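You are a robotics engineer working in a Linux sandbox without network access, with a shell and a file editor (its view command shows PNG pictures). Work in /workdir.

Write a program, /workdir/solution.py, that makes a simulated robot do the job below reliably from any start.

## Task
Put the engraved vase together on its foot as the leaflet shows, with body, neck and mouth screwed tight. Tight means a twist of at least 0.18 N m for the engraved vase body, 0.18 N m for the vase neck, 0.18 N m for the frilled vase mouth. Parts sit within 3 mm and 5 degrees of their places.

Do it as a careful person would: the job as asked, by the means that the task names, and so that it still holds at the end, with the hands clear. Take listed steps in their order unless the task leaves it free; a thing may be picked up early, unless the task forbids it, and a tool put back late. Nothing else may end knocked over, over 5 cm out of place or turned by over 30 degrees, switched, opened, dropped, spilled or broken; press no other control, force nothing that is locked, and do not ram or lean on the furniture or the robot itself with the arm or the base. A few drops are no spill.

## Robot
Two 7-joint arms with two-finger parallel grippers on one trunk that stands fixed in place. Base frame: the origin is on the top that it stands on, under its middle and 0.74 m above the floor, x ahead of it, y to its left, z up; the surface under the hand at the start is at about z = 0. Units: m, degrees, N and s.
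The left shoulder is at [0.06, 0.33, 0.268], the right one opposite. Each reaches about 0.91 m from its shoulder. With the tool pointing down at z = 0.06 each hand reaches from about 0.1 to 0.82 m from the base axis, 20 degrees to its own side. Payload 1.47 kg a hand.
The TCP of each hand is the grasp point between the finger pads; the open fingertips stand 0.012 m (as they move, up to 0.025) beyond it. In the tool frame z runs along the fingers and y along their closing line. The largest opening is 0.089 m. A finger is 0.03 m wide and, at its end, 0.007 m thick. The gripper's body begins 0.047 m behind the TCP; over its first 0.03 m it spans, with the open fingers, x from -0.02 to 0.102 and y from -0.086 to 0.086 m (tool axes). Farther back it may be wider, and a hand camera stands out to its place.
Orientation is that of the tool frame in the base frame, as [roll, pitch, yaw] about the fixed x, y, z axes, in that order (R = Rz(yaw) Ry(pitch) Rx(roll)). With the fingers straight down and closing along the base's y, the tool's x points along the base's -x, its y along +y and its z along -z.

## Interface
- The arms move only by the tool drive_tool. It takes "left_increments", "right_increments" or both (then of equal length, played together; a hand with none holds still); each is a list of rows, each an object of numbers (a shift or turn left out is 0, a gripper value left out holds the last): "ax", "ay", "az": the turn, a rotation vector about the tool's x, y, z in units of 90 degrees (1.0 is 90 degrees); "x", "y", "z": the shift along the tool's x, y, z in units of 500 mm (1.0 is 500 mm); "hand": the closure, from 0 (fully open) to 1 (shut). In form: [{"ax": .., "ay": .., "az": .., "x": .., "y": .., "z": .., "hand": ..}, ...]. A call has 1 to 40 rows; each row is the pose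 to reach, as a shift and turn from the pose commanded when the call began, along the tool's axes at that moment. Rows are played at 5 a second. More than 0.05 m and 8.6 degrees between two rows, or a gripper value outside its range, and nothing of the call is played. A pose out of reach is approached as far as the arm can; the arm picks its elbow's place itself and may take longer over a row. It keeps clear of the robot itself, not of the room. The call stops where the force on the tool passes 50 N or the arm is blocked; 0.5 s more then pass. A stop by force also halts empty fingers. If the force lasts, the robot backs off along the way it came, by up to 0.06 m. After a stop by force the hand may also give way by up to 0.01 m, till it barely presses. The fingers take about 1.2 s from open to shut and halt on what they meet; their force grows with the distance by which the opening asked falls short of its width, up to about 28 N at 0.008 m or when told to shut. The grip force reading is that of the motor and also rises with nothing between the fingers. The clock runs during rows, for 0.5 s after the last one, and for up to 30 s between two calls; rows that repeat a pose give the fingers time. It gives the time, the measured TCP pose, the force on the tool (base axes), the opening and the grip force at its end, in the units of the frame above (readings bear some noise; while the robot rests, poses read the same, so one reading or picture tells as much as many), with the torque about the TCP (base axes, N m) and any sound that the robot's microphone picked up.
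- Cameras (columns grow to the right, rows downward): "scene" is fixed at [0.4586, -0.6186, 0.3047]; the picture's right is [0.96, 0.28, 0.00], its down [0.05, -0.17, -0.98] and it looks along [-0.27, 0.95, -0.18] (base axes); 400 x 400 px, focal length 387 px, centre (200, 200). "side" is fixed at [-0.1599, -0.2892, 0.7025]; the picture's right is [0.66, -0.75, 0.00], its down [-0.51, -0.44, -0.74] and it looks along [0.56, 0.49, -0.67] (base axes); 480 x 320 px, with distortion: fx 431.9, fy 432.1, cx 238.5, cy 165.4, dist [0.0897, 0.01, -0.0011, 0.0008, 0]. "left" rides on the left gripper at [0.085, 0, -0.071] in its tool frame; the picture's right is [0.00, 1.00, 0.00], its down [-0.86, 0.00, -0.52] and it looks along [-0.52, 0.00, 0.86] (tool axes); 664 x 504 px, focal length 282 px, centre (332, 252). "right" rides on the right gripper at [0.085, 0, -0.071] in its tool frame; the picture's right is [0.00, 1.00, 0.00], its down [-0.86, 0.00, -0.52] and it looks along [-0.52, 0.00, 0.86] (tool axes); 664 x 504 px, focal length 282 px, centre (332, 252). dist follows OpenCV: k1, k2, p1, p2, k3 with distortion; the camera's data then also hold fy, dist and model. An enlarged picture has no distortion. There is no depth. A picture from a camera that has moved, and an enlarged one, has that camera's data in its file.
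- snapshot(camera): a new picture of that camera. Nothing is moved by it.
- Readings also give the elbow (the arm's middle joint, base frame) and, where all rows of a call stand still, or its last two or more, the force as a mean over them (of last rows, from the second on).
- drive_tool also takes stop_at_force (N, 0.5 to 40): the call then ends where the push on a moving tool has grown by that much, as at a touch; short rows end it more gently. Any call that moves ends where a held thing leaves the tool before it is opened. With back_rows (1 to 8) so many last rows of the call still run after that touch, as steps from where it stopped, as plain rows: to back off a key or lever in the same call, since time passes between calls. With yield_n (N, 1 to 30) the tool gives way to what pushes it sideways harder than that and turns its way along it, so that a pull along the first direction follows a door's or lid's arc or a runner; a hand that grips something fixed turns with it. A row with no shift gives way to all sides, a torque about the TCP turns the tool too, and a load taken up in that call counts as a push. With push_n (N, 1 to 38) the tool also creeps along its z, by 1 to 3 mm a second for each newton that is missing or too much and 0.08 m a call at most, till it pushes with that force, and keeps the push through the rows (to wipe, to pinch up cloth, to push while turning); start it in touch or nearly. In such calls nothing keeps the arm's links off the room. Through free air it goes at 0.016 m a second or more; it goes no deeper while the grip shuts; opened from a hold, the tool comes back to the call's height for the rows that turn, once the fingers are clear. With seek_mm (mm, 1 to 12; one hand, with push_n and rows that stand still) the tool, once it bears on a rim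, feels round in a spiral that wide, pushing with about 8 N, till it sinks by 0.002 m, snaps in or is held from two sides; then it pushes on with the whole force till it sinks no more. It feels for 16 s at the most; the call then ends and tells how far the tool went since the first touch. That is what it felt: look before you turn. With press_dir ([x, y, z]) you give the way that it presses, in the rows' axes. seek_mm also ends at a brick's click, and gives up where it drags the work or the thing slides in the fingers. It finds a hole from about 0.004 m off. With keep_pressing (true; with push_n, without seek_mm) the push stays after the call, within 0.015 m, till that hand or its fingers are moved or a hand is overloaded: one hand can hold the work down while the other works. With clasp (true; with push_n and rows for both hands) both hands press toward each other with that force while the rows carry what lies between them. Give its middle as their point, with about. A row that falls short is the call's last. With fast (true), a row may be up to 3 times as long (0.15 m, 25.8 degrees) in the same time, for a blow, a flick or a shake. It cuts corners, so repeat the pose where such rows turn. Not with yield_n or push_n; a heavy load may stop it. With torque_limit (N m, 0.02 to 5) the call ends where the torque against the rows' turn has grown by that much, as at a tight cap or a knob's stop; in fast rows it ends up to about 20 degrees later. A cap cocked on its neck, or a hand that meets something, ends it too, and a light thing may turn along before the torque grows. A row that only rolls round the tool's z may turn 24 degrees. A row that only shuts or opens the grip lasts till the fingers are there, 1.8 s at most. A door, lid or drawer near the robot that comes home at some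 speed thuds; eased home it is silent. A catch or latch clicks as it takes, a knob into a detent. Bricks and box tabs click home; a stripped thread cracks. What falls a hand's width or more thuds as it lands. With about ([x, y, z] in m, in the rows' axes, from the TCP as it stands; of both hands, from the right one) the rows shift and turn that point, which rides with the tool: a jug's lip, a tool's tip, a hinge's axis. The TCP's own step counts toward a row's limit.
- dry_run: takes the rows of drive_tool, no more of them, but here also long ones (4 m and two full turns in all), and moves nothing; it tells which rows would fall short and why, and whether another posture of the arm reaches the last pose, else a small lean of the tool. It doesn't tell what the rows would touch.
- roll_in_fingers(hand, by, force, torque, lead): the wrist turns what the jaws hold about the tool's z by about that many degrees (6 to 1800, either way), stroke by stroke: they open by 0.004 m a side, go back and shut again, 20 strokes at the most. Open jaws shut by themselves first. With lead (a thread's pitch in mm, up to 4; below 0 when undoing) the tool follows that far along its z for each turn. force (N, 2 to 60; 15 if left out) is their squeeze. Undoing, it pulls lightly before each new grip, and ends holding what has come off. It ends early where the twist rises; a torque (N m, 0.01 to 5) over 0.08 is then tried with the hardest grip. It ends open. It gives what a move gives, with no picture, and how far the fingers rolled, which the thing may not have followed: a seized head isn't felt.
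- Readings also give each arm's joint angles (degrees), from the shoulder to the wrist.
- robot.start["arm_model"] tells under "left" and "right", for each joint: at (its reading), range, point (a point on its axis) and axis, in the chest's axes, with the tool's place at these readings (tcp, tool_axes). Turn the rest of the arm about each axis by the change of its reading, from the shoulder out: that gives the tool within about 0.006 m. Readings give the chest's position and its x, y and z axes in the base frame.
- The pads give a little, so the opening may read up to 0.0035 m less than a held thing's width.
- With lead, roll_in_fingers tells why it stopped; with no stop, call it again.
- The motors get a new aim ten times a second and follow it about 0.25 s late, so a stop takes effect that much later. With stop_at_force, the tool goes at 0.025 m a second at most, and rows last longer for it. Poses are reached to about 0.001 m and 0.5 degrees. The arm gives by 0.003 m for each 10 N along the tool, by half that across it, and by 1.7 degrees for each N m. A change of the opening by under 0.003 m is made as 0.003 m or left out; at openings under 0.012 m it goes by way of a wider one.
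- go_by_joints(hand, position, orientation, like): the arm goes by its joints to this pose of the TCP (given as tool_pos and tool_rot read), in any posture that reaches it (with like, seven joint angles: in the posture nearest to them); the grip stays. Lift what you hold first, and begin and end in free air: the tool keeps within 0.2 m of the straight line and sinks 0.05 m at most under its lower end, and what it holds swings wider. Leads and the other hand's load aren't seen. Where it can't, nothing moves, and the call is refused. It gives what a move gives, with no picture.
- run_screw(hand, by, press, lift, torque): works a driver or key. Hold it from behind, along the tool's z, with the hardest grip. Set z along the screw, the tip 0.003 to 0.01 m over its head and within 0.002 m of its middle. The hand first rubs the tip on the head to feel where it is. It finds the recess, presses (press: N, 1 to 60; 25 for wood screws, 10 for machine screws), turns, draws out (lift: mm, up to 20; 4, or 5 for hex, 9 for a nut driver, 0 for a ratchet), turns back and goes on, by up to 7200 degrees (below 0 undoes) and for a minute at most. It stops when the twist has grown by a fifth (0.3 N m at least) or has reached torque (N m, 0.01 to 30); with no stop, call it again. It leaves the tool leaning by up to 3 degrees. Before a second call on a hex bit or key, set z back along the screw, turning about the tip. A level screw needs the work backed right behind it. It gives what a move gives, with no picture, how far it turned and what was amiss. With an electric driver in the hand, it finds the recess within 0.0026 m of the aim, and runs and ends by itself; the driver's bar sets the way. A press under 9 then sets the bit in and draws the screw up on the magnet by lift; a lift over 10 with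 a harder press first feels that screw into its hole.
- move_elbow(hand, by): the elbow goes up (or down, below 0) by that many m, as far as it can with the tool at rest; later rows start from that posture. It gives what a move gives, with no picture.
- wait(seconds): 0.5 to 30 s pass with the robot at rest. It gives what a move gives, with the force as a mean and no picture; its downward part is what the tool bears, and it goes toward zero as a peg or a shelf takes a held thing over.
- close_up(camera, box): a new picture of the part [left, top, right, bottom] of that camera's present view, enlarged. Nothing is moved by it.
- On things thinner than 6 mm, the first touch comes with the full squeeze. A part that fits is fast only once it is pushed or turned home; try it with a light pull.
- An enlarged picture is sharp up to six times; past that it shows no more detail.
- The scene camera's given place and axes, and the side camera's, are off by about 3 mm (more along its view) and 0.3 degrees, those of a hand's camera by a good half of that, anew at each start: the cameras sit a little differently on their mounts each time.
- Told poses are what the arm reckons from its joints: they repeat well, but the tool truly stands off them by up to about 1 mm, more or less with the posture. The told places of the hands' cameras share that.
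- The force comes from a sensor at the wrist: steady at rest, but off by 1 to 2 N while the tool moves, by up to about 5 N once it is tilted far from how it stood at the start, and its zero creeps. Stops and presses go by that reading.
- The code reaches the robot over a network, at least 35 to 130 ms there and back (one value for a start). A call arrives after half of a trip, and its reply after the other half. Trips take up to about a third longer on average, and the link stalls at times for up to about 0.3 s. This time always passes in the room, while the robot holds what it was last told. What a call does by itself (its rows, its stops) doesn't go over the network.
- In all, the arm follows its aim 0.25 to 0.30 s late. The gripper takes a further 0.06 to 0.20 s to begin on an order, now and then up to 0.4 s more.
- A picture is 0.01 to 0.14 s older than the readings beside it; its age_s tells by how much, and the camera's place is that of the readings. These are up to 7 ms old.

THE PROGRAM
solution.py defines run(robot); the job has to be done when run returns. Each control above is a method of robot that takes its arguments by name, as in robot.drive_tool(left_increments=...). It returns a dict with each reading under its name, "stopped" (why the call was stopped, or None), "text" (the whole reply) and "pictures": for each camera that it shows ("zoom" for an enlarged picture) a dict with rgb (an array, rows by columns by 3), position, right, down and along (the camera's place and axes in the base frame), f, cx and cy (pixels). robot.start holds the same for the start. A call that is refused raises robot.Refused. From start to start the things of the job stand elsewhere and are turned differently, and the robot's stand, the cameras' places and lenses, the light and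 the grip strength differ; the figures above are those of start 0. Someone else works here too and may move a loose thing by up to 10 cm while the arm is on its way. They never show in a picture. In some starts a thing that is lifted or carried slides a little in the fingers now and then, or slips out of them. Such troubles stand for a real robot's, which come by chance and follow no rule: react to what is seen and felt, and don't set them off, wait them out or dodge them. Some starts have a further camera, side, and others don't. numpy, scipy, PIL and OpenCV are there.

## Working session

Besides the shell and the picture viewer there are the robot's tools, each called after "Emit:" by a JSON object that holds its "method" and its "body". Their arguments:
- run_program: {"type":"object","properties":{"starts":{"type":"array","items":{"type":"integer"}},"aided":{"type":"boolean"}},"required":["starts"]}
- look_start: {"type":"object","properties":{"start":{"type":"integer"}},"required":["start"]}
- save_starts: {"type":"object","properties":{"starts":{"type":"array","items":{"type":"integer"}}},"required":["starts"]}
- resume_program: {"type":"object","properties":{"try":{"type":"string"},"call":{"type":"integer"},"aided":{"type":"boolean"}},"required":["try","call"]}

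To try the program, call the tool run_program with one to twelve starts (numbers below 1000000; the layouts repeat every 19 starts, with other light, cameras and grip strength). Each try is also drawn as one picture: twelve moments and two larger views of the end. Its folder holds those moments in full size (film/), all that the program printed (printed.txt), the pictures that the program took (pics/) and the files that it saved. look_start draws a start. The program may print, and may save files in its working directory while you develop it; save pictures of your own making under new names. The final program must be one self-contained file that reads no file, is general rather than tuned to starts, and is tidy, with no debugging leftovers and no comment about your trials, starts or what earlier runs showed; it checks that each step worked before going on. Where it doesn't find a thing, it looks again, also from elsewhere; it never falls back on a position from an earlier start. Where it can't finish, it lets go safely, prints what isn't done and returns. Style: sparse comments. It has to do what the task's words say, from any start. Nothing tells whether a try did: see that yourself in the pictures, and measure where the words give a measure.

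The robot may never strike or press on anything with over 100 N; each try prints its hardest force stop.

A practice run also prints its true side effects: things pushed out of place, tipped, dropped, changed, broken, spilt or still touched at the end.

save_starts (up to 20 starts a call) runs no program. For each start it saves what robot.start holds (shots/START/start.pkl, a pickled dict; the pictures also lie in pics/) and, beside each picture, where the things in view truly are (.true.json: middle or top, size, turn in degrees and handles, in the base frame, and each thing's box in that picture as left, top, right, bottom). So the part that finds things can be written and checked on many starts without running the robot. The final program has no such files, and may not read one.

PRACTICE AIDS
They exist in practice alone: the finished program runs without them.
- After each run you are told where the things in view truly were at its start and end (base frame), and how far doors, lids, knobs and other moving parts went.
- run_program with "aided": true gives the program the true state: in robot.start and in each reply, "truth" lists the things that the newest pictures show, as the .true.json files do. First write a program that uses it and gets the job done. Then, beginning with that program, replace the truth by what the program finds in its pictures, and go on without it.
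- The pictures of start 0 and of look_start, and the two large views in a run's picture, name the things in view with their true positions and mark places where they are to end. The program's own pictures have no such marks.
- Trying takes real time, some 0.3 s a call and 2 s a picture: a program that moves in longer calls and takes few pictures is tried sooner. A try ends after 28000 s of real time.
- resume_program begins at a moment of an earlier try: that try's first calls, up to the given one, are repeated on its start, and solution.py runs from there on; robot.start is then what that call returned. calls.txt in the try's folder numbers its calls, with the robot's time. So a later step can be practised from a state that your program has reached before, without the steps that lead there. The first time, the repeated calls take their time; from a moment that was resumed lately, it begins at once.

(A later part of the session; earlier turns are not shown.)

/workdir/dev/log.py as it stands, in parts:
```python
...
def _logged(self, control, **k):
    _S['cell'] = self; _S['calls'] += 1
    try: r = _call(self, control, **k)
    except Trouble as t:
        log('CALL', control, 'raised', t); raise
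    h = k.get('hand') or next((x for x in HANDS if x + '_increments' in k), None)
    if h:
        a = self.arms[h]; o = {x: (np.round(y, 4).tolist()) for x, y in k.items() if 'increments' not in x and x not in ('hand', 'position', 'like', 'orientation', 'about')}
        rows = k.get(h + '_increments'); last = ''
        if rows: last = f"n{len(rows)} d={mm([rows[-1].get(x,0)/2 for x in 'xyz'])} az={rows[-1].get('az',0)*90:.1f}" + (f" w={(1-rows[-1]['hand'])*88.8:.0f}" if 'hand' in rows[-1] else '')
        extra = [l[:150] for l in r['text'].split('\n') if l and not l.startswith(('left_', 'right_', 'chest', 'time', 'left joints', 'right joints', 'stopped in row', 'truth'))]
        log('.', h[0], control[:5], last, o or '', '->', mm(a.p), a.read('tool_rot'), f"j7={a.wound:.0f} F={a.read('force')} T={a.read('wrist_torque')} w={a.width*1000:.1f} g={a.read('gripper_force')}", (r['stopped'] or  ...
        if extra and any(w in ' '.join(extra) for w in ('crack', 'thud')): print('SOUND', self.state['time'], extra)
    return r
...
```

```bash
cd /workdir && sed -n '1468,1476p;1479,1530p;1880,1902p' runs/018_start4/log.txt | cut -c1-290 | sed 's/   */ /g; s/stopped in row/STOP/; s/(left hand)//'
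```

```text
 2157.9 #1322 . l drive n2 d=[ 0.5 -1.2 36.7] az=-0.0 -> [391.8 185.4 235. ] [179.5, 0.1, 117.0] j7=-140 F=[0.2, -0.1, -0.6] T=[0.01, 0.05, 0.03] w=26.8 g=28.2 
 2158.7 #1323 . l drive n1 d=[0. 0.1 9.7] az=0.4 -> [391.3 185. 224.9] [179.5, -0.4, 116.5] j7=-140 F=[-0.3, 0.0, -0.4] T=[-0.01, -0.03, 0.03] w=26.8 g=27.7 
 2162.1 #1324 . l drive n15 d=[ 0.1 0.7 14.2] az=0.0 {'stop_at_force': 4} -> [392.5 185.1 213.5] [179.6, -0.3, 116.5] j7=-139 F=[-1.0, -1.2, 0.8] T=[0.03, 0.06, 0.02] w=26.8 g=27.6 STOP 14 : the force on the tool changed by as much as was asked; the 
 2163.5 #1325 . l drive n3 d=[ 0.6 -0.4 2.8] az=0.0 {'stop_at_force': 4} -> [392.3 185.4 213.6] [179.5, -0.3, 116.5] j7=-139 F=[0.0, -1.7, 0.7] T=[0.0, 0.04, 0.03] w=26.8 g=27.7 STOP 3 : the force on the tool changed by as much as was asked; the c 
 2167.1 #1326 . l drive n15 d=[0. 0. 0.] az=284.3 {'push_n': 4} -> [392.5 184.3 213.1] [179.7, 0.2, -168.2] j7=133 F=[1.3, 1.1, 2.7] T=[0.07, -0.09, 0.04] w=26.8 g=27.9 
 2168.3 #1327 . l drive n1 d=[0. 0. 0.] az=0.0 w=49 -> [392.2 184.2 212. ] [179.7, 0.2, -167.7] j7=133 F=[0.2, 0.2, 0.3] T=[-0.03, 0.06, 0.02] w=48.4 g=0.0 
 2169.3 #1328 . l drive n2 d=[ -0. -0. -53.7] az=0.0 -> [392.2 183.8 265.2] [179.7, 0.2, -167.7] j7=132 F=[0.0, -0.2, -0.1] T=[0.03, 0.01, 0.02] w=48.4 g=0.1 
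 2171.7 #1329 . l drive n9 d=[0. 0. 0.] az=-167.3 -> [392.4 184.2 264.9] [-179.6, 0.2, -0.5] j7=-25 F=[-0.2, -0.1, -0.1] T=[0.01, -0.01, 0.01] w=48.4 g=0.1 
 2173.7 #1331 . l drive n7 d=[0. 0. 0.] az=-120.3 -> [392.6 184.3 265.6] [179.8, -0.3, 120.0] j7=-139 F=[0.1, 0.2, 0.2] T=[-0.03, 0.02, 0.02] w=48.4 g=0.1 
 2176.2 #1333 . l drive n1 d=[0. 0. 0.] az=0.0 w=89 -> [392.6 184.3 265.4] [179.8, -0.3, 119.7] j7=-139 F=[0.0, 0.2, 0.1] T=[-0.03, 0.01, 0.02] w=88.4 g=0.1 
 2182.0 #1334 . l go_by -> [396.4 185.8 271.4] [-179.9, -0.2, -142.9] j7=119 F=[-0.3, -0.3, 0.0] T=[0.03, -0.02, 0.02] w=88.4 g=0.0 
 2183.4 #1335 . r drive n1 d=[0. 0. 0.] az=0.0 w=89 -> [ 306.5 -681.6 268.3] [180.0, -15.1, -55.1] j7=0 F=[-0.7, -0.2, 0.0] T=[0.05, -0.09, 0.04] w=88.4 g=0.2 
 2186.9 #1336 . r go_by -> [ 389. -439.7 215.5] [133.0, -16.1, -34.2] j7=66 F=[-1.0, -0.8, -0.4] T=[0.06, -0.07, 0.08] w=88.4 g=0.1 
 2189.1 #1337 . r go_by -> [ 396.5 -115.7 345.3] [24.4, -74.8, 114.8] j7=133 F=[-0.3, -0.6, -0.4] T=[-0.02, -0.01, 0.16] w=88.4 g=0.0 
 2191.2 #1338 . r go_by -> [283.9 83.8 194.8] [166.6, -68.2, -0.7] j7=135 F=[-0.7, -0.5, -0.2] T=[0.05, -0.04, 0.14] w=88.4 g=0.0 
 2192.7 #1339 . r go_by -> [297. 185.8 98.2] [-131.2, -90.0, -48.9] j7=152 F=[-0.7, -0.3, -0.2] T=[0.03, 0.01, 0.11] w=88.4 g=0.1 
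 2194.2 #1341 . r drive n1 d=[-0.2 -0.5 29.2] az=-0.0 -> [325. 186.5 97.9] [-141.0, -90.0, -39.0] j7=152 F=[-0.5, -0.2, 0.0] T=[0.02, 0.03, 0.09] w=88.4 g=0.1 
 2198.1 #1342 . r drive n13 d=[ 0.1 0.2 61.2] az=0.0 {'stop_at_force': 5} -> [386.2 186.8 97.5] [37.0, -90.0, 142.9] j7=152 F=[-0.5, -0.4, -0.3] T=[0.04, 0.0, 0.12] w=88.4 g=0.0 
 2199.7 #1343 . r drive n1 d=[0. 0. 0.] az=0.0 w=35 -> [386.5 187.1 98.3] [32.5, -90.0, 147.4] j7=151 F=[-1.0, 0.3, 0.0] T=[0.02, 0.02, 0.11] w=51.2 g=27.7 
 2199.7 #1343 [48] hold_body vase ([396. 186.4 -0.3] [ 0.002 -0.001 1. ]) [0.63] centre [396.2 186.3 110.6] true ([0.396, 0.186, 0.019], -47.0, 0) 
 2201.9 #1344 . l drive n8 d=[0. 0. 0.] az=-154.0 -> [396.4 186.2 271.4] [179.9, 0.0, 11.2] j7=-27 F=[0.1, -0.3, -0.1] T=[0.05, 0.01, 0.02] w=88.4 g=0.0 
 2203.8 #1346 . l drive n6 d=[0. 0. 0.] az=-118.2 -> [396.9 186. 272.2] [179.9, 0.1, 129.4] j7=-136 F=[-0.3, 0.3, 0.1] T=[-0.04, -0.02, 0.02] w=88.4 g=0.0 
 2203.8 #1347 [49] look_down vase neck ([396.7 186.1 173.6] [ 0. -0.002 1. ]) [0.73, 0.73, 0.73] centre [396.7 186.1 198.1] true ([0.396, 0.186, 0.198], -95.0, 0) 
 2205.6 #1348 . l drive n1 d=[0.2 0.7 0. ] az=-0.0 w=49 -> [397.1 187.5 271.8] [180.0, 0.1, 129.1] j7=-135 F=[0.0, -0.1, 0.2] T=[0.01, 0.0, 0.02] w=48.4 g=0.0 
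 2209.3 #1349 . l drive n16 d=[-0.8 -0.4 62.4] az=0.0 {'stop_at_force': 5} -> [396.5 186.3 209. ] [180.0, 0.1, 129.1] j7=-136 F=[0.2, 0.1, 0.0] T=[-0.01, 0.03, 0.03] w=48.4 g=0.0 
 2210.7 #1350 . l drive n1 d=[0. 0. 0.] az=0.0 w=15 -> [396.2 186. 209.2] [-179.9, 0.1, 129.1] j7=-136 F=[-1.4, -1.5, 0.6] T=[0.0, 0.07, 0.02] w=27.6 g=27.2 
 2210.7 #1350 > screw_home left vase neck <<run_path>.Grip object at 0x7fd5268c50f0> [0.2 0.1 0. 0.03]
 2215.1 #1351 . l drive n19 d=[0. 0. 1.] az=280.9 {'torque_limit': 0.12} -> [396. 186. 208.7] [179.8, 0.1, -151.9] j7=129 F=[0.3, 0.2, 0.1] T=[0.02, 0.01, 0.0] w=27.2 g=27.8 
 2216.1 #1352 . l drive n1 d=[0. 0. 0.] az=0.0 w=39 -> [396. 186. 208.6] [179.8, 0.1, -151.9] j7=129 F=[0.1, 0.0, 0.1] T=[-0.01, 0.01, 0.02] w=38.4 g=0.1 
 2219.6 #1353 . l drive n14 d=[0. 0. 0.] az=-274.1 -> [397.2 186.1 208. ] [-179.9, -0.2, 122.5] j7=-130 F=[0.0, -0.3, -0.1] T=[0.04, 0.0, 0.02] w=38.4 g=0.1 
 2220.9 #1354 . l drive n1 d=[0. 0. 0.] az=0.0 w=15 -> [396.9 185.8 208.1] [-179.8, -0.2, 122.5] j7=-130 F=[-1.9, -1.7, 0.6] T=[-0.03, 0.03, 0.04] w=27.6 g=28.1 
 2225.3 #1355 . l drive n19 d=[0. 0. 1.] az=275.2 {'torque_limit': 0.12} -> [396.2 186. 207.8] [179.9, 0.0, -153.0] j7=130 F=[0.2, 0.2, 0.2] T=[0.03, -0.03, 0.06] w=27.2 g=28.2 
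 2226.3 #1356 . l drive n1 d=[0. 0. 0.] az=0.0 w=39 -> [396.2 186. 207.8] [179.9, 0.0, -153.1] j7=130 F=[-0.1, -0.3, 0.0] T=[0.05, 0.0, 0.02] w=38.4 g=0.0 
 2229.7 #1357 . l drive n14 d=[0. 0. 0.] az=-274.8 -> [396.3 186. 207.6] [180.0, 0.1, 121.9] j7=-130 F=[-0.1, -0.3, 0.0] T=[0.05, 0.0, 0.02] w=38.4 g=0.1 
 2231.1 #1358 . l drive n1 d=[0. 0. 0.] az=0.0 w=15 -> [396.5 186. 208. ] [-179.9, 0.1, 121.9] j7=-130 F=[-2.2, -1.0, 1.5] T=[-0.01, 0.07, 0.05] w=26.8 g=28.0 
 2234.0 #1359 . l drive n12 d=[0. 0. 0.6] az=175.1 {'torque_limit': 0.12} -> [395.8 185.6 207.5] [-179.9, 0.2, -53.4] j7=34 F=[1.0, 2.0, 0.8] T=[0.01, -0.04, 0.02] w=26.8 g=27.6 
 2234.8 #1360 . l drive n1 d=[0. 0. 0.] az=11.2 {'torque_limit': 0.12} -> [396. 185.7 207.4] [-179.9, 0.2, -64.3] j7=44 F=[0.5, 1.6, 0.3] T=[-0.01, 0.06, 0.02] w=26.8 g=27.8 
 2244.7 #1361 . l drive n40 d=[0. 0. 0.3] az=80.0 {'torque_limit': 0.06} -> [396.1 186. 207.2] [179.8, 0.2, -121.1] j7=99 F=[0.3, -0.2, 0.1] T=[0.03, -0.04, -0.04] w=26.8 g=27.8 STOP 29 : the torque grew by the amount asked; the commanded pose is 
 2245.7 #1362 . l drive n24 d=[0. 0. 0.2] az=46.2 {'torque_limit': 0.06} -> [396.1 186. 207.2] [179.8, 0.2, -122.2] j7=100 F=[0.1, 0.3, 0.7] T=[-0.02, 0.1, -0.02] w=26.8 g=27.5 STOP 3 : the torque grew by the amount asked; the commanded pose is n 
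 2246.5 #1363 . l drive n23 d=[0. 0. 0.2] az=45.2 {'torque_limit': 0.06} -> [396.1 186. 207.2] [179.8, 0.2, -122.7] j7=100 F=[-0.4, 0.2, 0.1] T=[0.01, -0.01, -0.04] w=26.8 g=27.6 STOP 2 : the torque grew by the amount asked; the commanded pose is n 
 2247.4 #1364 . l drive n23 d=[0. 0. 0.2] az=44.7 {'torque_limit': 0.06} -> [396.1 186. 207.2] [179.8, 0.2, -123.0] j7=101 F=[-0.1, 0.2, 0.1] T=[0.01, 0.09, 0.0] w=26.8 g=28.2 STOP 2 : the torque grew by the amount asked; the commanded pose is n 
 2248.3 #1365 . l drive n23 d=[0. 0. 0.2] az=44.4 {'torque_limit': 0.06} -> [396.1 186. 207.2] [179.8, 0.2, -123.6] j7=101 F=[-0.1, 0.0, -0.1] T=[0.0, -0.04, -0.08] w=26.8 g=27.6 STOP 2 : the torque grew by the amount asked; the commanded pose is n 
 2249.2 #1366 . l drive n22 d=[0. 0. 0.2] az=43.9 {'torque_limit': 0.06} -> [396.1 186. 207.2] [179.8, 0.2, -124.0] j7=102 F=[-0.1, 0.2, 0.1] T=[0.03, 0.05, -0.05] w=26.8 g=27.8 STOP 2 : the torque grew by the amount asked; the commanded pose is n 
 2250.1 #1367 . l drive n22 d=[0. 0. 0.2] az=43.4 {'torque_limit': 0.06} -> [396.1 186. 207.2] [179.8, 0.2, -124.5] j7=102 F=[0.1, 0.2, 0.3] T=[0.02, 0.12, -0.05] w=26.8 g=27.7 STOP 2 : the torque grew by the amount asked; the commanded pose is n 
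 2251.0 #1368 . l drive n22 d=[0. 0. 0.1] az=43.0 {'torque_limit': 0.06} -> [396.1 186. 207.2] [179.8, 0.2, -125.1] j7=103 F=[-0.1, 0.2, 0.5] T=[0.03, 0.08, -0.07] w=26.8 g=27.7 STOP 2 : the torque grew by the amount asked; the commanded pose is n 
 2251.9 #1369 . l drive n22 d=[0. 0. 0.1] az=42.4 {'torque_limit': 0.06} -> [396.1 186. 207.2] [179.8, 0.2, -125.6] j7=103 F=[-0.2, 0.0, 0.3] T=[0.03, 0.01, -0.07] w=26.8 g=28.1 STOP 2 : the torque grew by the amount asked; the commanded pose is n 
 2252.8 #1370 . l drive n21 d=[0. 0. 0.1] az=41.9 {'torque_limit': 0.06} -> [396.1 186. 207.2] [179.8, 0.2, -126.1] j7=104 F=[-0.1, 0.1, 0.3] T=[0.03, 0.0, -0.06] w=26.8 g=27.7 STOP 2 : the torque grew by the amount asked; the commanded pose is n 
 2253.7 #1371 . l drive n21 d=[0. 0. 0.1] az=41.5 {'torque_limit': 0.06} -> [396.1 186. 207.2] [179.8, 0.2, -126.6] j7=104 F=[0.1, 0.0, 0.2] T=[0.04, 0.07, -0.08] w=26.8 g=28.1 STOP 2 : the torque grew by the amount asked; the commanded pose is n 
 2254.6 #1372 . l drive n21 d=[0. 0. 0.1] az=41.0 {'torque_limit': 0.06} -> [396.1 186. 207.2] [179.8, 0.2, -127.2] j7=105 F=[-0.3, 0.1, 0.1] T=[0.0, 0.02, -0.11] w=26.8 g=28.0 STOP 2 : the torque grew by the amount asked; the commanded pose is n 
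 2255.5 #1373 . l drive n21 d=[0. 0. 0.1] az=40.4 {'torque_limit': 0.06} -> [396.1 186. 207.2] [179.8, 0.2, -127.7] j7=105 F=[-0.1, 0.0, 0.3] T=[0.01, 0.03, -0.1] w=26.8 g=28.6 STOP 2 : the torque grew by the amount asked; the commanded pose is n 
 2256.4 #1374 . l drive n20 d=[0. 0. 0.1] az=39.9 {'torque_limit': 0.06} -> [396.2 186. 207.2] [179.8, 0.2, -128.2] j7=106 F=[0.0, 0.3, 0.2] T=[0.0, 0.06, -0.11] w=26.8 g=27.3 STOP 2 : the torque grew by the amount asked; the commanded pose is n 
 2257.3 #1375 . l drive n20 d=[0. 0. 0.1] az=39.5 {'torque_limit': 0.06} -> [396.1 186. 207.2] [179.8, 0.2, -128.7] j7=106 F=[-0.1, 0.4, 0.2] T=[-0.03, 0.02, -0.1] w=26.8 g=27.7 STOP 2 : the torque grew by the amount asked; the commanded pose is n 
 2258.2 #1376 . l drive n20 d=[0. 0. 0.1] az=39.0 {'torque_limit': 0.06} -> [396.1 186. 207.2] [179.8, 0.2, -129.3] j7=107 F=[0.0, 0.3, 0.4] T=[-0.04, 0.03, -0.14] w=26.8 g=28.2 STOP 2 : the torque grew by the amount asked; the commanded pose is n 
 2259.2 #1377 . l drive n20 d=[0. 0. 0.1] az=38.4 {'torque_limit': 0.06} -> [396.1 186. 207.2] [179.8, 0.1, -129.7] j7=107 F=[0.2, -0.1, 0.4] T=[0.04, 0.08, -0.12] w=26.8 g=28.4 STOP 2 : the torque grew by the amount asked; the commanded pose is n 
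 2260.1 #1378 . l drive n19 d=[0. 0. 0.1] az=38.0 {'torque_limit': 0.06} -> [396.1 186. 207.3] [179.8, 0.1, -130.2] j7=108 F=[0.0, 0.0, 0.4] T=[0.05, 0.08, -0.12] w=26.8 g=28.7 STOP 2 : the torque grew by the amount asked; the commanded pose is n 
 2261.0 #1379 . l drive n19 d=[0. 0. 0.1] az=37.5 {'torque_limit': 0.06} -> [396.1 186. 207.3] [179.8, 0.1, -130.8] j7=108 F=[-0.1, 0.0, 0.1] T=[-0.01, -0.01, -0.15] w=26.8 g=27.7 STOP 2 : the torque grew by the amount asked; the commanded pose is n 
 2261.9 #1380 . l drive n19 d=[0. 0. 0.1] az=37.0 {'torque_limit': 0.06} -> [396.1 186. 207.3] [179.8, 0.1, -131.3] j7=108 F=[-0.2, 0.0, 0.3] T=[-0.01, -0.03, -0.16] w=26.8 g=28.1 STOP 2 : the torque grew by the amount asked; the commanded pose is n 
 2262.8 #1381 . l drive n19 d=[0. 0. 0.1] az=36.5 {'torque_limit': 0.06} -> [396.1 186. 207.3] [179.8, 0.1, -131.7] j7=109 F=[-0.2, -0.1, 0.2] T=[0.02, -0.02, -0.15] w=26.8 g=27.8 STOP 2 : the torque grew by the amount asked; the commanded pose is n 
 2263.7 #1382 . l drive n19 d=[0. 0. 0.1] az=36.1 {'torque_limit': 0.06} -> [396.1 186. 207.4] [179.8, 0.2, -132.2] j7=109 F=[-0.2, 0.0, 0.1] T=[-0.04, -0.01, -0.15] w=26.8 g=27.7 STOP 2 : the torque grew by the amount asked; the commanded pose is n 
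 2264.6 #1383 . l drive n18 d=[0. 0. 0.1] az=35.7 {'torque_limit': 0.06} -> [396.1 186. 207.4] [179.7, 0.2, -132.8] j7=110 F=[0.2, 0.0, 0.4] T=[0.03, 0.06, -0.18] w=26.4 g=27.9 STOP 2 : the torque grew by the amount asked; the commanded pose is n 
 2265.5 #1384 . l drive n18 d=[0. 0. 0.1] az=35.2 {'torque_limit': 0.06} -> [396.1 186. 207.5] [179.7, 0.2, -133.4] j7=110 F=[0.0, 0.1, 0.1] T=[-0.04, 0.05, -0.09] w=26.4 g=28.0 STOP 2 : the torque grew by the amount asked; the commanded pose is n 
 2655.1 #1734 . l drive n40 d=[0. 0. 0.3] az=80.0 {'torque_limit': 0.06} -> [402.7 173.9 217.1] [179.1, -0.9, -40.9] j7=20 F=[0.6, -0.4, -0.3] T=[0.06, 0.1, 0.01] w=15.2 g=0.1 
 2663.7 #1735 . l drive n40 d=[0. 0. 0.3] az=80.0 {'torque_limit': 0.06} -> [402.5 175.1 216.5] [-179.2, -1.2, -121.0] j7=97 F=[0.5, 0.0, -0.6] T=[0.0, 0.09, 0.0] w=15.2 g=0.1 
 2669.1 #1736 . l drive n24 d=[0. 0. 0.2] az=47.9 {'torque_limit': 0.06} -> [402.9 175.4 216.5] [-178.7, -0.1, -168.9] j7=143 F=[0.3, 0.3, -0.3] T=[-0.05, 0.05, 0.01] w=15.2 g=0.0 
 2670.2 #1737 . l drive n1 d=[0. 0. 0.] az=0.0 w=39 -> [403.2 174.9 216.8] [-178.6, 0.0, -169.0] j7=143 F=[2.3, -1.1, 0.4] T=[-0.04, 0.07, -0.01] w=38.8 g=0.0 
 2673.8 #1738 . l drive n15 d=[0. 0. 0.] az=-288.2 -> [403.7 174.6 216.5] [-179.8, 1.4, 119.4] j7=-133 F=[0.3, 0.2, -0.4] T=[-0.03, 0.04, 0.01] w=39.2 g=0.1 
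 2675.2 #1739 . l drive n1 d=[0. 0. 0.] az=0.0 w=15 -> [403.7 174.8 217.1] [-179.5, 1.4, 119.3] j7=-133 F=[0.3, 0.0, -0.3] T=[-0.01, 0.06, 0.01] w=15.2 g=0.0 
 2683.8 #1740 . l drive n40 d=[0. 0. 0.3] az=80.0 {'torque_limit': 0.06} -> [403.8 174.3 216.6] [178.9, 0.6, 39.1] j7=-57 F=[0.2, 0.1, -0.3] T=[-0.02, 0.04, 0.01] w=15.2 g=0.0 
 2692.4 #1741 . l drive n40 d=[0. 0. 0.3] az=80.0 {'torque_limit': 0.06} -> [402.6 174.2 215.8] [179.3, -0.9, -41.0] j7=20 F=[0.1, -0.1, -0.4] T=[0.01, 0.03, 0.01] w=15.2 g=0.0 
 2700.9 #1742 . l drive n40 d=[0. 0. 0.3] az=80.0 {'torque_limit': 0.06} -> [402.6 175. 216.3] [-179.3, -0.9, -120.7] j7=97 F=[0.2, -0.1, -0.3] T=[0.01, 0.04, 0.01] w=15.2 g=0.1 
 2706.5 #1743 . l drive n25 d=[0. 0. 0.2] az=48.3 {'torque_limit': 0.06} -> [403.5 175.4 215.5] [-178.7, 0.1, -169.1] j7=143 F=[0.1, 0.1, -0.2] T=[0.0, 0.03, 0.01] w=15.2 g=0.0 
 2707.7 #1744 . l drive n1 d=[0. 0. 0.] az=0.0 w=39 -> [403.6 175.4 215.4] [-178.7, 0.1, -169.1] j7=143 F=[0.2, 0.0, -0.3] T=[0.0, 0.04, 0.01] w=39.2 g=0.0 
 2711.3 #1745 . l drive n15 d=[0. 0. 0.] az=-288.4 -> [403.9 174.9 215.6] [-179.6, 1.5, 119.4] j7=-133 F=[0.3, 0.0, -0.1] T=[0.0, 0.06, 0.01] w=39.2 g=0.1 
 2712.5 #1746 . l drive n1 d=[0. 0. 0.] az=0.0 w=15 -> [403.9 175. 215.5] [-179.6, 1.5, 119.3] j7=-133 F=[0.3, -0.1, -0.4] T=[0.02, 0.04, 0.0] w=15.2 g=0.0 
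 2721.1 #1747 . l drive n40 d=[0. 0. 0.3] az=80.0 {'torque_limit': 0.06} -> [403.6 174.1 214.9] [179.0, 0.5, 39.4] j7=-57 F=[0.2, 0.3, -0.1] T=[-0.05, 0.04, 0.01] w=15.2 g=0.1 
 2729.7 #1748 . l drive n40 d=[0. 0. 0.3] az=80.0 {'torque_limit': 0.06} -> [402.9 174.1 214.9] [179.1, -1.2, -40.4] j7=20 F=[0.6, 0.0, -0.4] T=[-0.01, 0.09, 0.01] w=15.2 g=0.1 
 2738.2 #1749 . l drive n40 d=[0. 0. 0.3] az=80.0 {'torque_limit': 0.06} -> [402.6 175. 215.2] [-179.0, -1.1, -120.6] j7=97 F=[0.4, 0.4, -0.2] T=[-0.06, 0.07, 0.01] w=15.2 g=0.0 
 2743.8 #1750 . l drive n25 d=[0. 0. 0.2] az=48.1 {'torque_limit': 0.06} -> [403.1 175.4 214.6] [-178.8, 0.0, -168.5] j7=143 F=[0.2, 0.0, -0.1] T=[0.0, 0.05, 0.0] w=15.2 g=0.2 
 2743.8 #1750 < screw_home 0
 2744.6 #1751 . l drive n1 d=[0. 0. 0.] az=0.0 -> [403.1 175.5 214.6] [-178.8, 0.0, -168.5] j7=143 F=[0.2, 0.2, -0.2] T=[-0.03, 0.05, 0.01] w=15.2 g=0.1 
 2746.0 #1752 . l drive n1 d=[0. 0. 0.] az=0.0 w=49 -> [403.1 175.5 214.5] [-178.8, 0.0, -168.5] j7=143 F=[0.3, 0.3, -0.2] T=[-0.05, 0.06, 0.01] w=49.2 g=0.0 
 2747.0 #1753 . l drive n2 d=[ 0. -0. -57.4] az=0.0 -> [402.8 176.9 272.4] [-178.8, 0.0, -168.5] j7=143 F=[0.2, 0.1, -0.3] T=[-0.02, 0.05, 0.01] w=49.2 g=0.0 
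 2748.4 #1754 . r drive n1 d=[0. 0. 0.] az=0.0 w=89 -> [377.3 197.1 96.9] [114.0, -88.8, 66.5] j7=149 F=[-0.6, -0.1, -0.3] T=[0.05, -0.02, 0.08] w=88.8 g=0.1 
 2749.6 #1755 . r drive n3 d=[ -0. 0. -90.] az=0.0 -> [287.4 195.7 97.8] [115.2, -88.8, 65.3] j7=150 F=[-0.8, 0.2, 0.1] T=[0.04, 0.03, 0.03] w=88.8 g=0.1 
```

View /workdir/runs/018_start4/film.png

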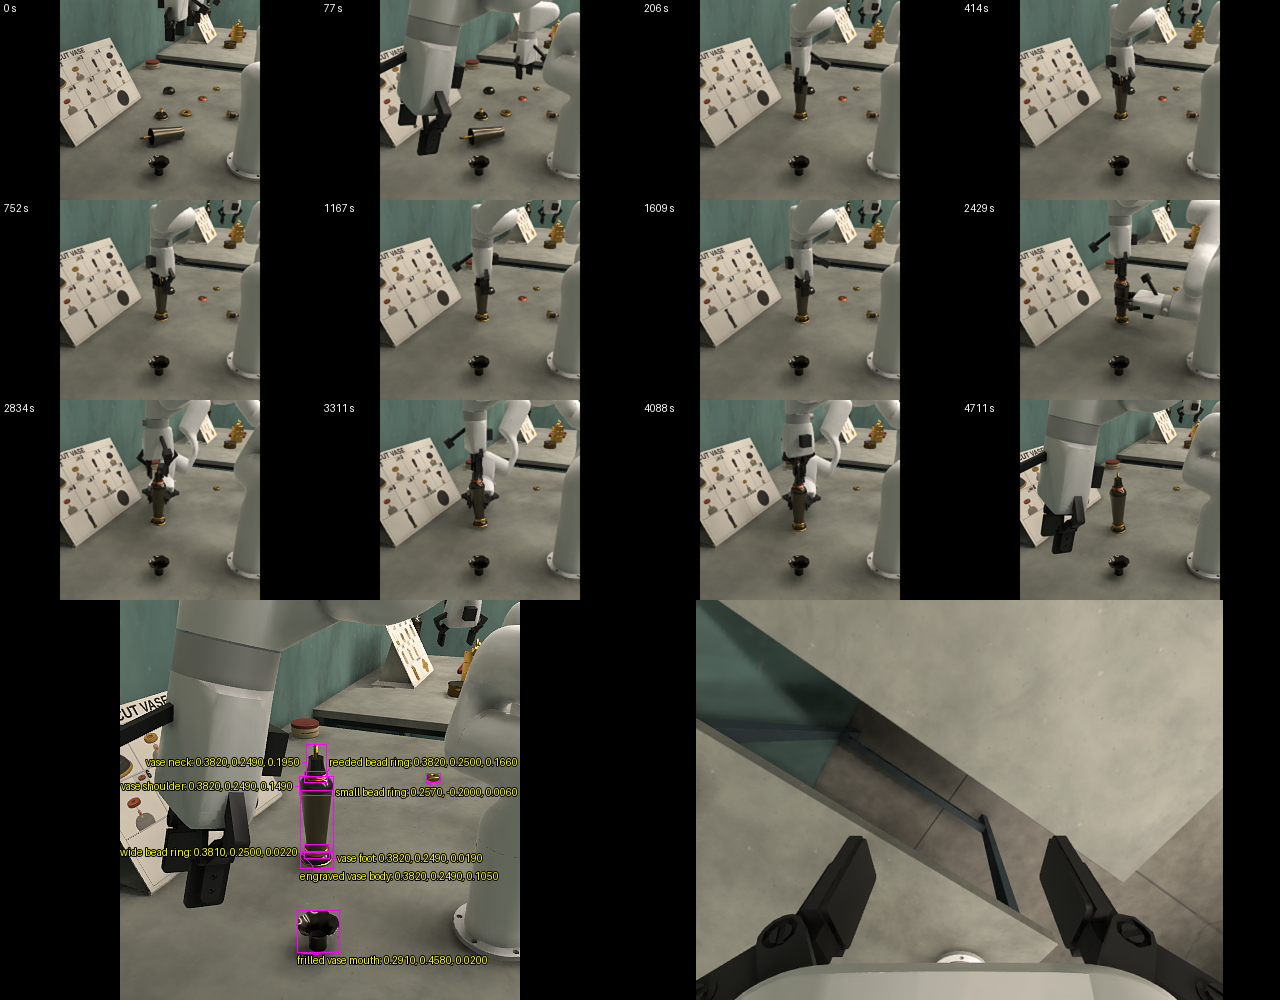

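```bash
cd /workdir && grep -n -B4 -A1 '!! hold_body' runs/018_start4/log.txt | cut -c1-250 | sed 's/   */ /g; s/stopped in row/STOP/'; grep -n 'hold_body vase' runs/018_start4/log.txt | cut -c1-200 | sed 's/   */ /g'
```

```text
1917- 2773.8 #1765 . r go_by -> [ 434.3 -400.2 191.8] [151.4, -9.2, -19.0] j7=43 F=[-0.6, -0.4, -0.1] T=[0.08, -0.09, 0.06] w=88.8 g=0.1 
1918- 2775.7 #1766 . r go_by -> [ 434.2 -151.4 150.6] [141.0, -16.1, 23.7] j7=61 F=[-0.8, -0.1, 0.0] T=[0.06, -0.09, 0.08] w=88.8 g=0.1 
1919- 2778.4 #1767 . r go_by -> [264.9 75.6 128.1] [127.5, -25.5, 74.3] j7=79 F=[-0.6, -0.3, 0.0] T=[0.06, -0.04, 0.07] w=88.8 g=0.0 
1920- 2780.6 #1768 . r go_by -> [297.4 185.3 98. ] [-94.4, -89.8, -85.5] j7=152 F=[-0.5, -0.2, -0.2] T=[0.04, -0.01, 0.08] w=88.8 g=0.1 
1921: 2780.6 #1769 !! hold_body VaseGone('the vase is not where it was') 
1922- 2780.6 #1769 [50] hold_body vase ([397.4 194.7 0.5] [-0.004 -0. 1. ]) [0.21] centre [397. 194.6 111.4] true ([0.402, 0.198, 0.019], -52.0, 0) 
--
2350- 3404.7 #2190 . r go_by -> [430.4 101.2 98.4] [79.4, -89.8, -154.3] j7=-157 F=[0.0, 0.4, -0.2] T=[0.02, 0.04, 0.07] w=88.8 g=0.1 
2351- 3406.3 #2192 . r drive n2 d=[-0.4 -7.1 35.3] az=0.2 -> [413.4 133.3 97.9] [-106.4, -89.8, 31.3] j7=-157 F=[0.2, 0.4, -0.1] T=[0.0, 0.03, 0.11] w=88.8 g=0.0 
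2352- 3409.2 #2193 . r drive n12 d=[ 0.2 0.9 59.9] az=0.0 {'stop_at_force': 5} -> [398.8 192.5 97. ] [-101.7, -89.7, 26.7] j7=-156 F=[0.3, 0.3, -0.1] T=[0.0, 0.03, 0.12] w=88.8 g=0.1 
2353- 3410.9 #2194 . r drive n1 d=[0. 0. 0.] az=0.0 w=35 -> [399. 190.4 97.9] [-86.1, -89.9, 11.2] j7=-156 F=[-0.2, -1.2, 0.1] T=[0.07, 0.03, 0.13] w=29.2 g=0.8 STOP 1 (right hand): the held thing left the tool; the commanded pose i
2354: 3410.9 #2194 !! hold_body Trouble("the hand did not get hold of the vase's body") 
2355- 3410.9 #2194 [53] hold_body vase ([396. 201.2 5.5] [ 0.003 -0.001 1. ]) [0.26] centre [396.3 201.1 116.4] true ([0.386, 0.227, 0.021], -70.0, 4) 
--
2378- 3445.3 #2213 . r go_by -> [429.6 101.9 97.5] [122.4, -89.8, 162.6] j7=-156 F=[0.2, 0.5, -0.3] T=[0.02, 0.04, 0.11] w=88.8 g=0.1 
2379- 3446.9 #2215 . r drive n2 d=[ 0.6 -6. 35.4] az=0.2 -> [414.3 135. 98.9] [-44.0, -90.0, -30.9] j7=-157 F=[0.6, 0.2, -0.2] T=[0.02, 0.04, 0.18] w=88.8 g=0.1 
2380- 3450.1 #2216 . r drive n12 d=[-0.9 0.3 59.5] az=0.0 {'stop_at_force': 5} -> [398.7 192.4 98. ] [144.7, -90.0, 140.4] j7=-156 F=[0.3, 0.5, -0.3] T=[0.03, 0.04, 0.12] w=88.8 g=0.0 
2381- 3452.6 #2217 . r drive n1 d=[0. 0. 0.] az=0.0 w=35 -> [398.8 191.4 97.5] [-31.5, -89.7, -43.6] j7=-156 F=[-0.3, -1.1, -0.8] T=[0.02, 0.01, 0.17] w=35.2 g=0.6 
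2382: 3452.6 #2217 !! hold_body Trouble("the hand did not get hold of the vase's body") 
2383- 3452.6 #2217 [54] hold_body vase ([396.7 202.4 5.2] [-0.002 -0.002 1. ]) [0.29] centre [396.5 202.2 116.1] true ([0.384, 0.23, 0.02], -79.0, 2) 
--
2405- 3487.5 #2235 . r go_by -> [ 193.5 -172.7 124.9] [93.0, 44.2, -13.1] j7=50 F=[0.1, 0.1, -0.1] T=[0.01, 0.0, 0.04] w=88.8 g=0.0 
2406- 3490.3 #2236 . r go_by -> [149.7 -0.2 229.7] [-64.6, 15.7, 89.7] j7=-48 F=[0.4, 0.3, -0.7] T=[0.02, 0.07, 0.12] w=88.8 g=0.1 
2407- 3492.4 #2237 . r go_by -> [277.4 46.8 107. ] [-101.8, -52.4, 61.1] j7=-119 F=[0.3, 0.4, -0.2] T=[-0.01, 0.04, 0.12] w=88.8 g=0.1 
2408- 3493.9 #2238 . r go_by -> [428.9 100.9 98. ] [71.3, -90.0, -146.3] j7=-157 F=[0.1, 0.2, -0.3] T=[0.02, 0.04, 0.08] w=88.8 g=0.1 
2409: 3493.9 #2239 !! hold_body VaseGone('the vase is not where it was') 
2410- 3493.9 #2239 [55] hold_body vase ([397.4 201.4 7.6] [ 0.003 -0.002 1. ]) [0.23] centre [397.7 201.1 118.5] true ([0.383, 0.23, 0.019], -80.0, 0) 
1489: 2199.7 #1343 [48] hold_body vase ([396. 186.4 -0.3] [ 0.002 -0.001 1. ]) [0.63] centre [396.2 186.3 110.6] true ([0.396, 0.186, 0.019], -47.0, 0) 
1922: 2780.6 #1769 [50] hold_body vase ([397.4 194.7 0.5] [-0.004 -0. 1. ]) [0.21] centre [397. 194.6 111.4] true ([0.402, 0.198, 0.019], -52.0, 0) 
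1949: 2824.3 #1793 [51] hold_body vase ([402.6 200.1 -1.8] [-0.003 0.002 1. ]) [0.71] centre [402.3 200.4 109.1] true ([0.402, 0.198, 0.019], -52.0, 0) 
2355: 3410.9 #2194 [53] hold_body vase ([396. 201.2 5.5] [ 0.003 -0.001 1. ]) [0.26] centre [396.3 201.1 116.4] true ([0.386, 0.227, 0.021], -70.0, 4) 
2383: 3452.6 #2217 [54] hold_body vase ([396.7 202.4 5.2] [-0.002 -0.002 1. ]) [0.29] centre [396.5 202.2 116.1] true ([0.384, 0.23, 0.02], -79.0, 2) 
2410: 3493.9 #2239 [55] hold_body vase ([397.4 201.4 7.6] [ 0.003 -0.002 1. ]) [0.23] centre [397.7 201.1 118.5] true ([0.383, 0.23, 0.019], -80.0, 0) 
2429: 3526.9 #2256 [56] hold_body vase ([383.3 231.8 -1.8] [-0.002 0.002 1. ]) [0.69] centre [383. 232. 109.1] true ([0.383, 0.23, 0.019], -80.0, 0) 
2842: 4125.6 #2663 [58] hold_body vase ([383.3 235.3 5. ] [-0.004 0.011 1. ]) [0.44] centre [382.8 236.5 115.9] true ([0.382, 0.239, 0.019], -80.0, 0) 
```

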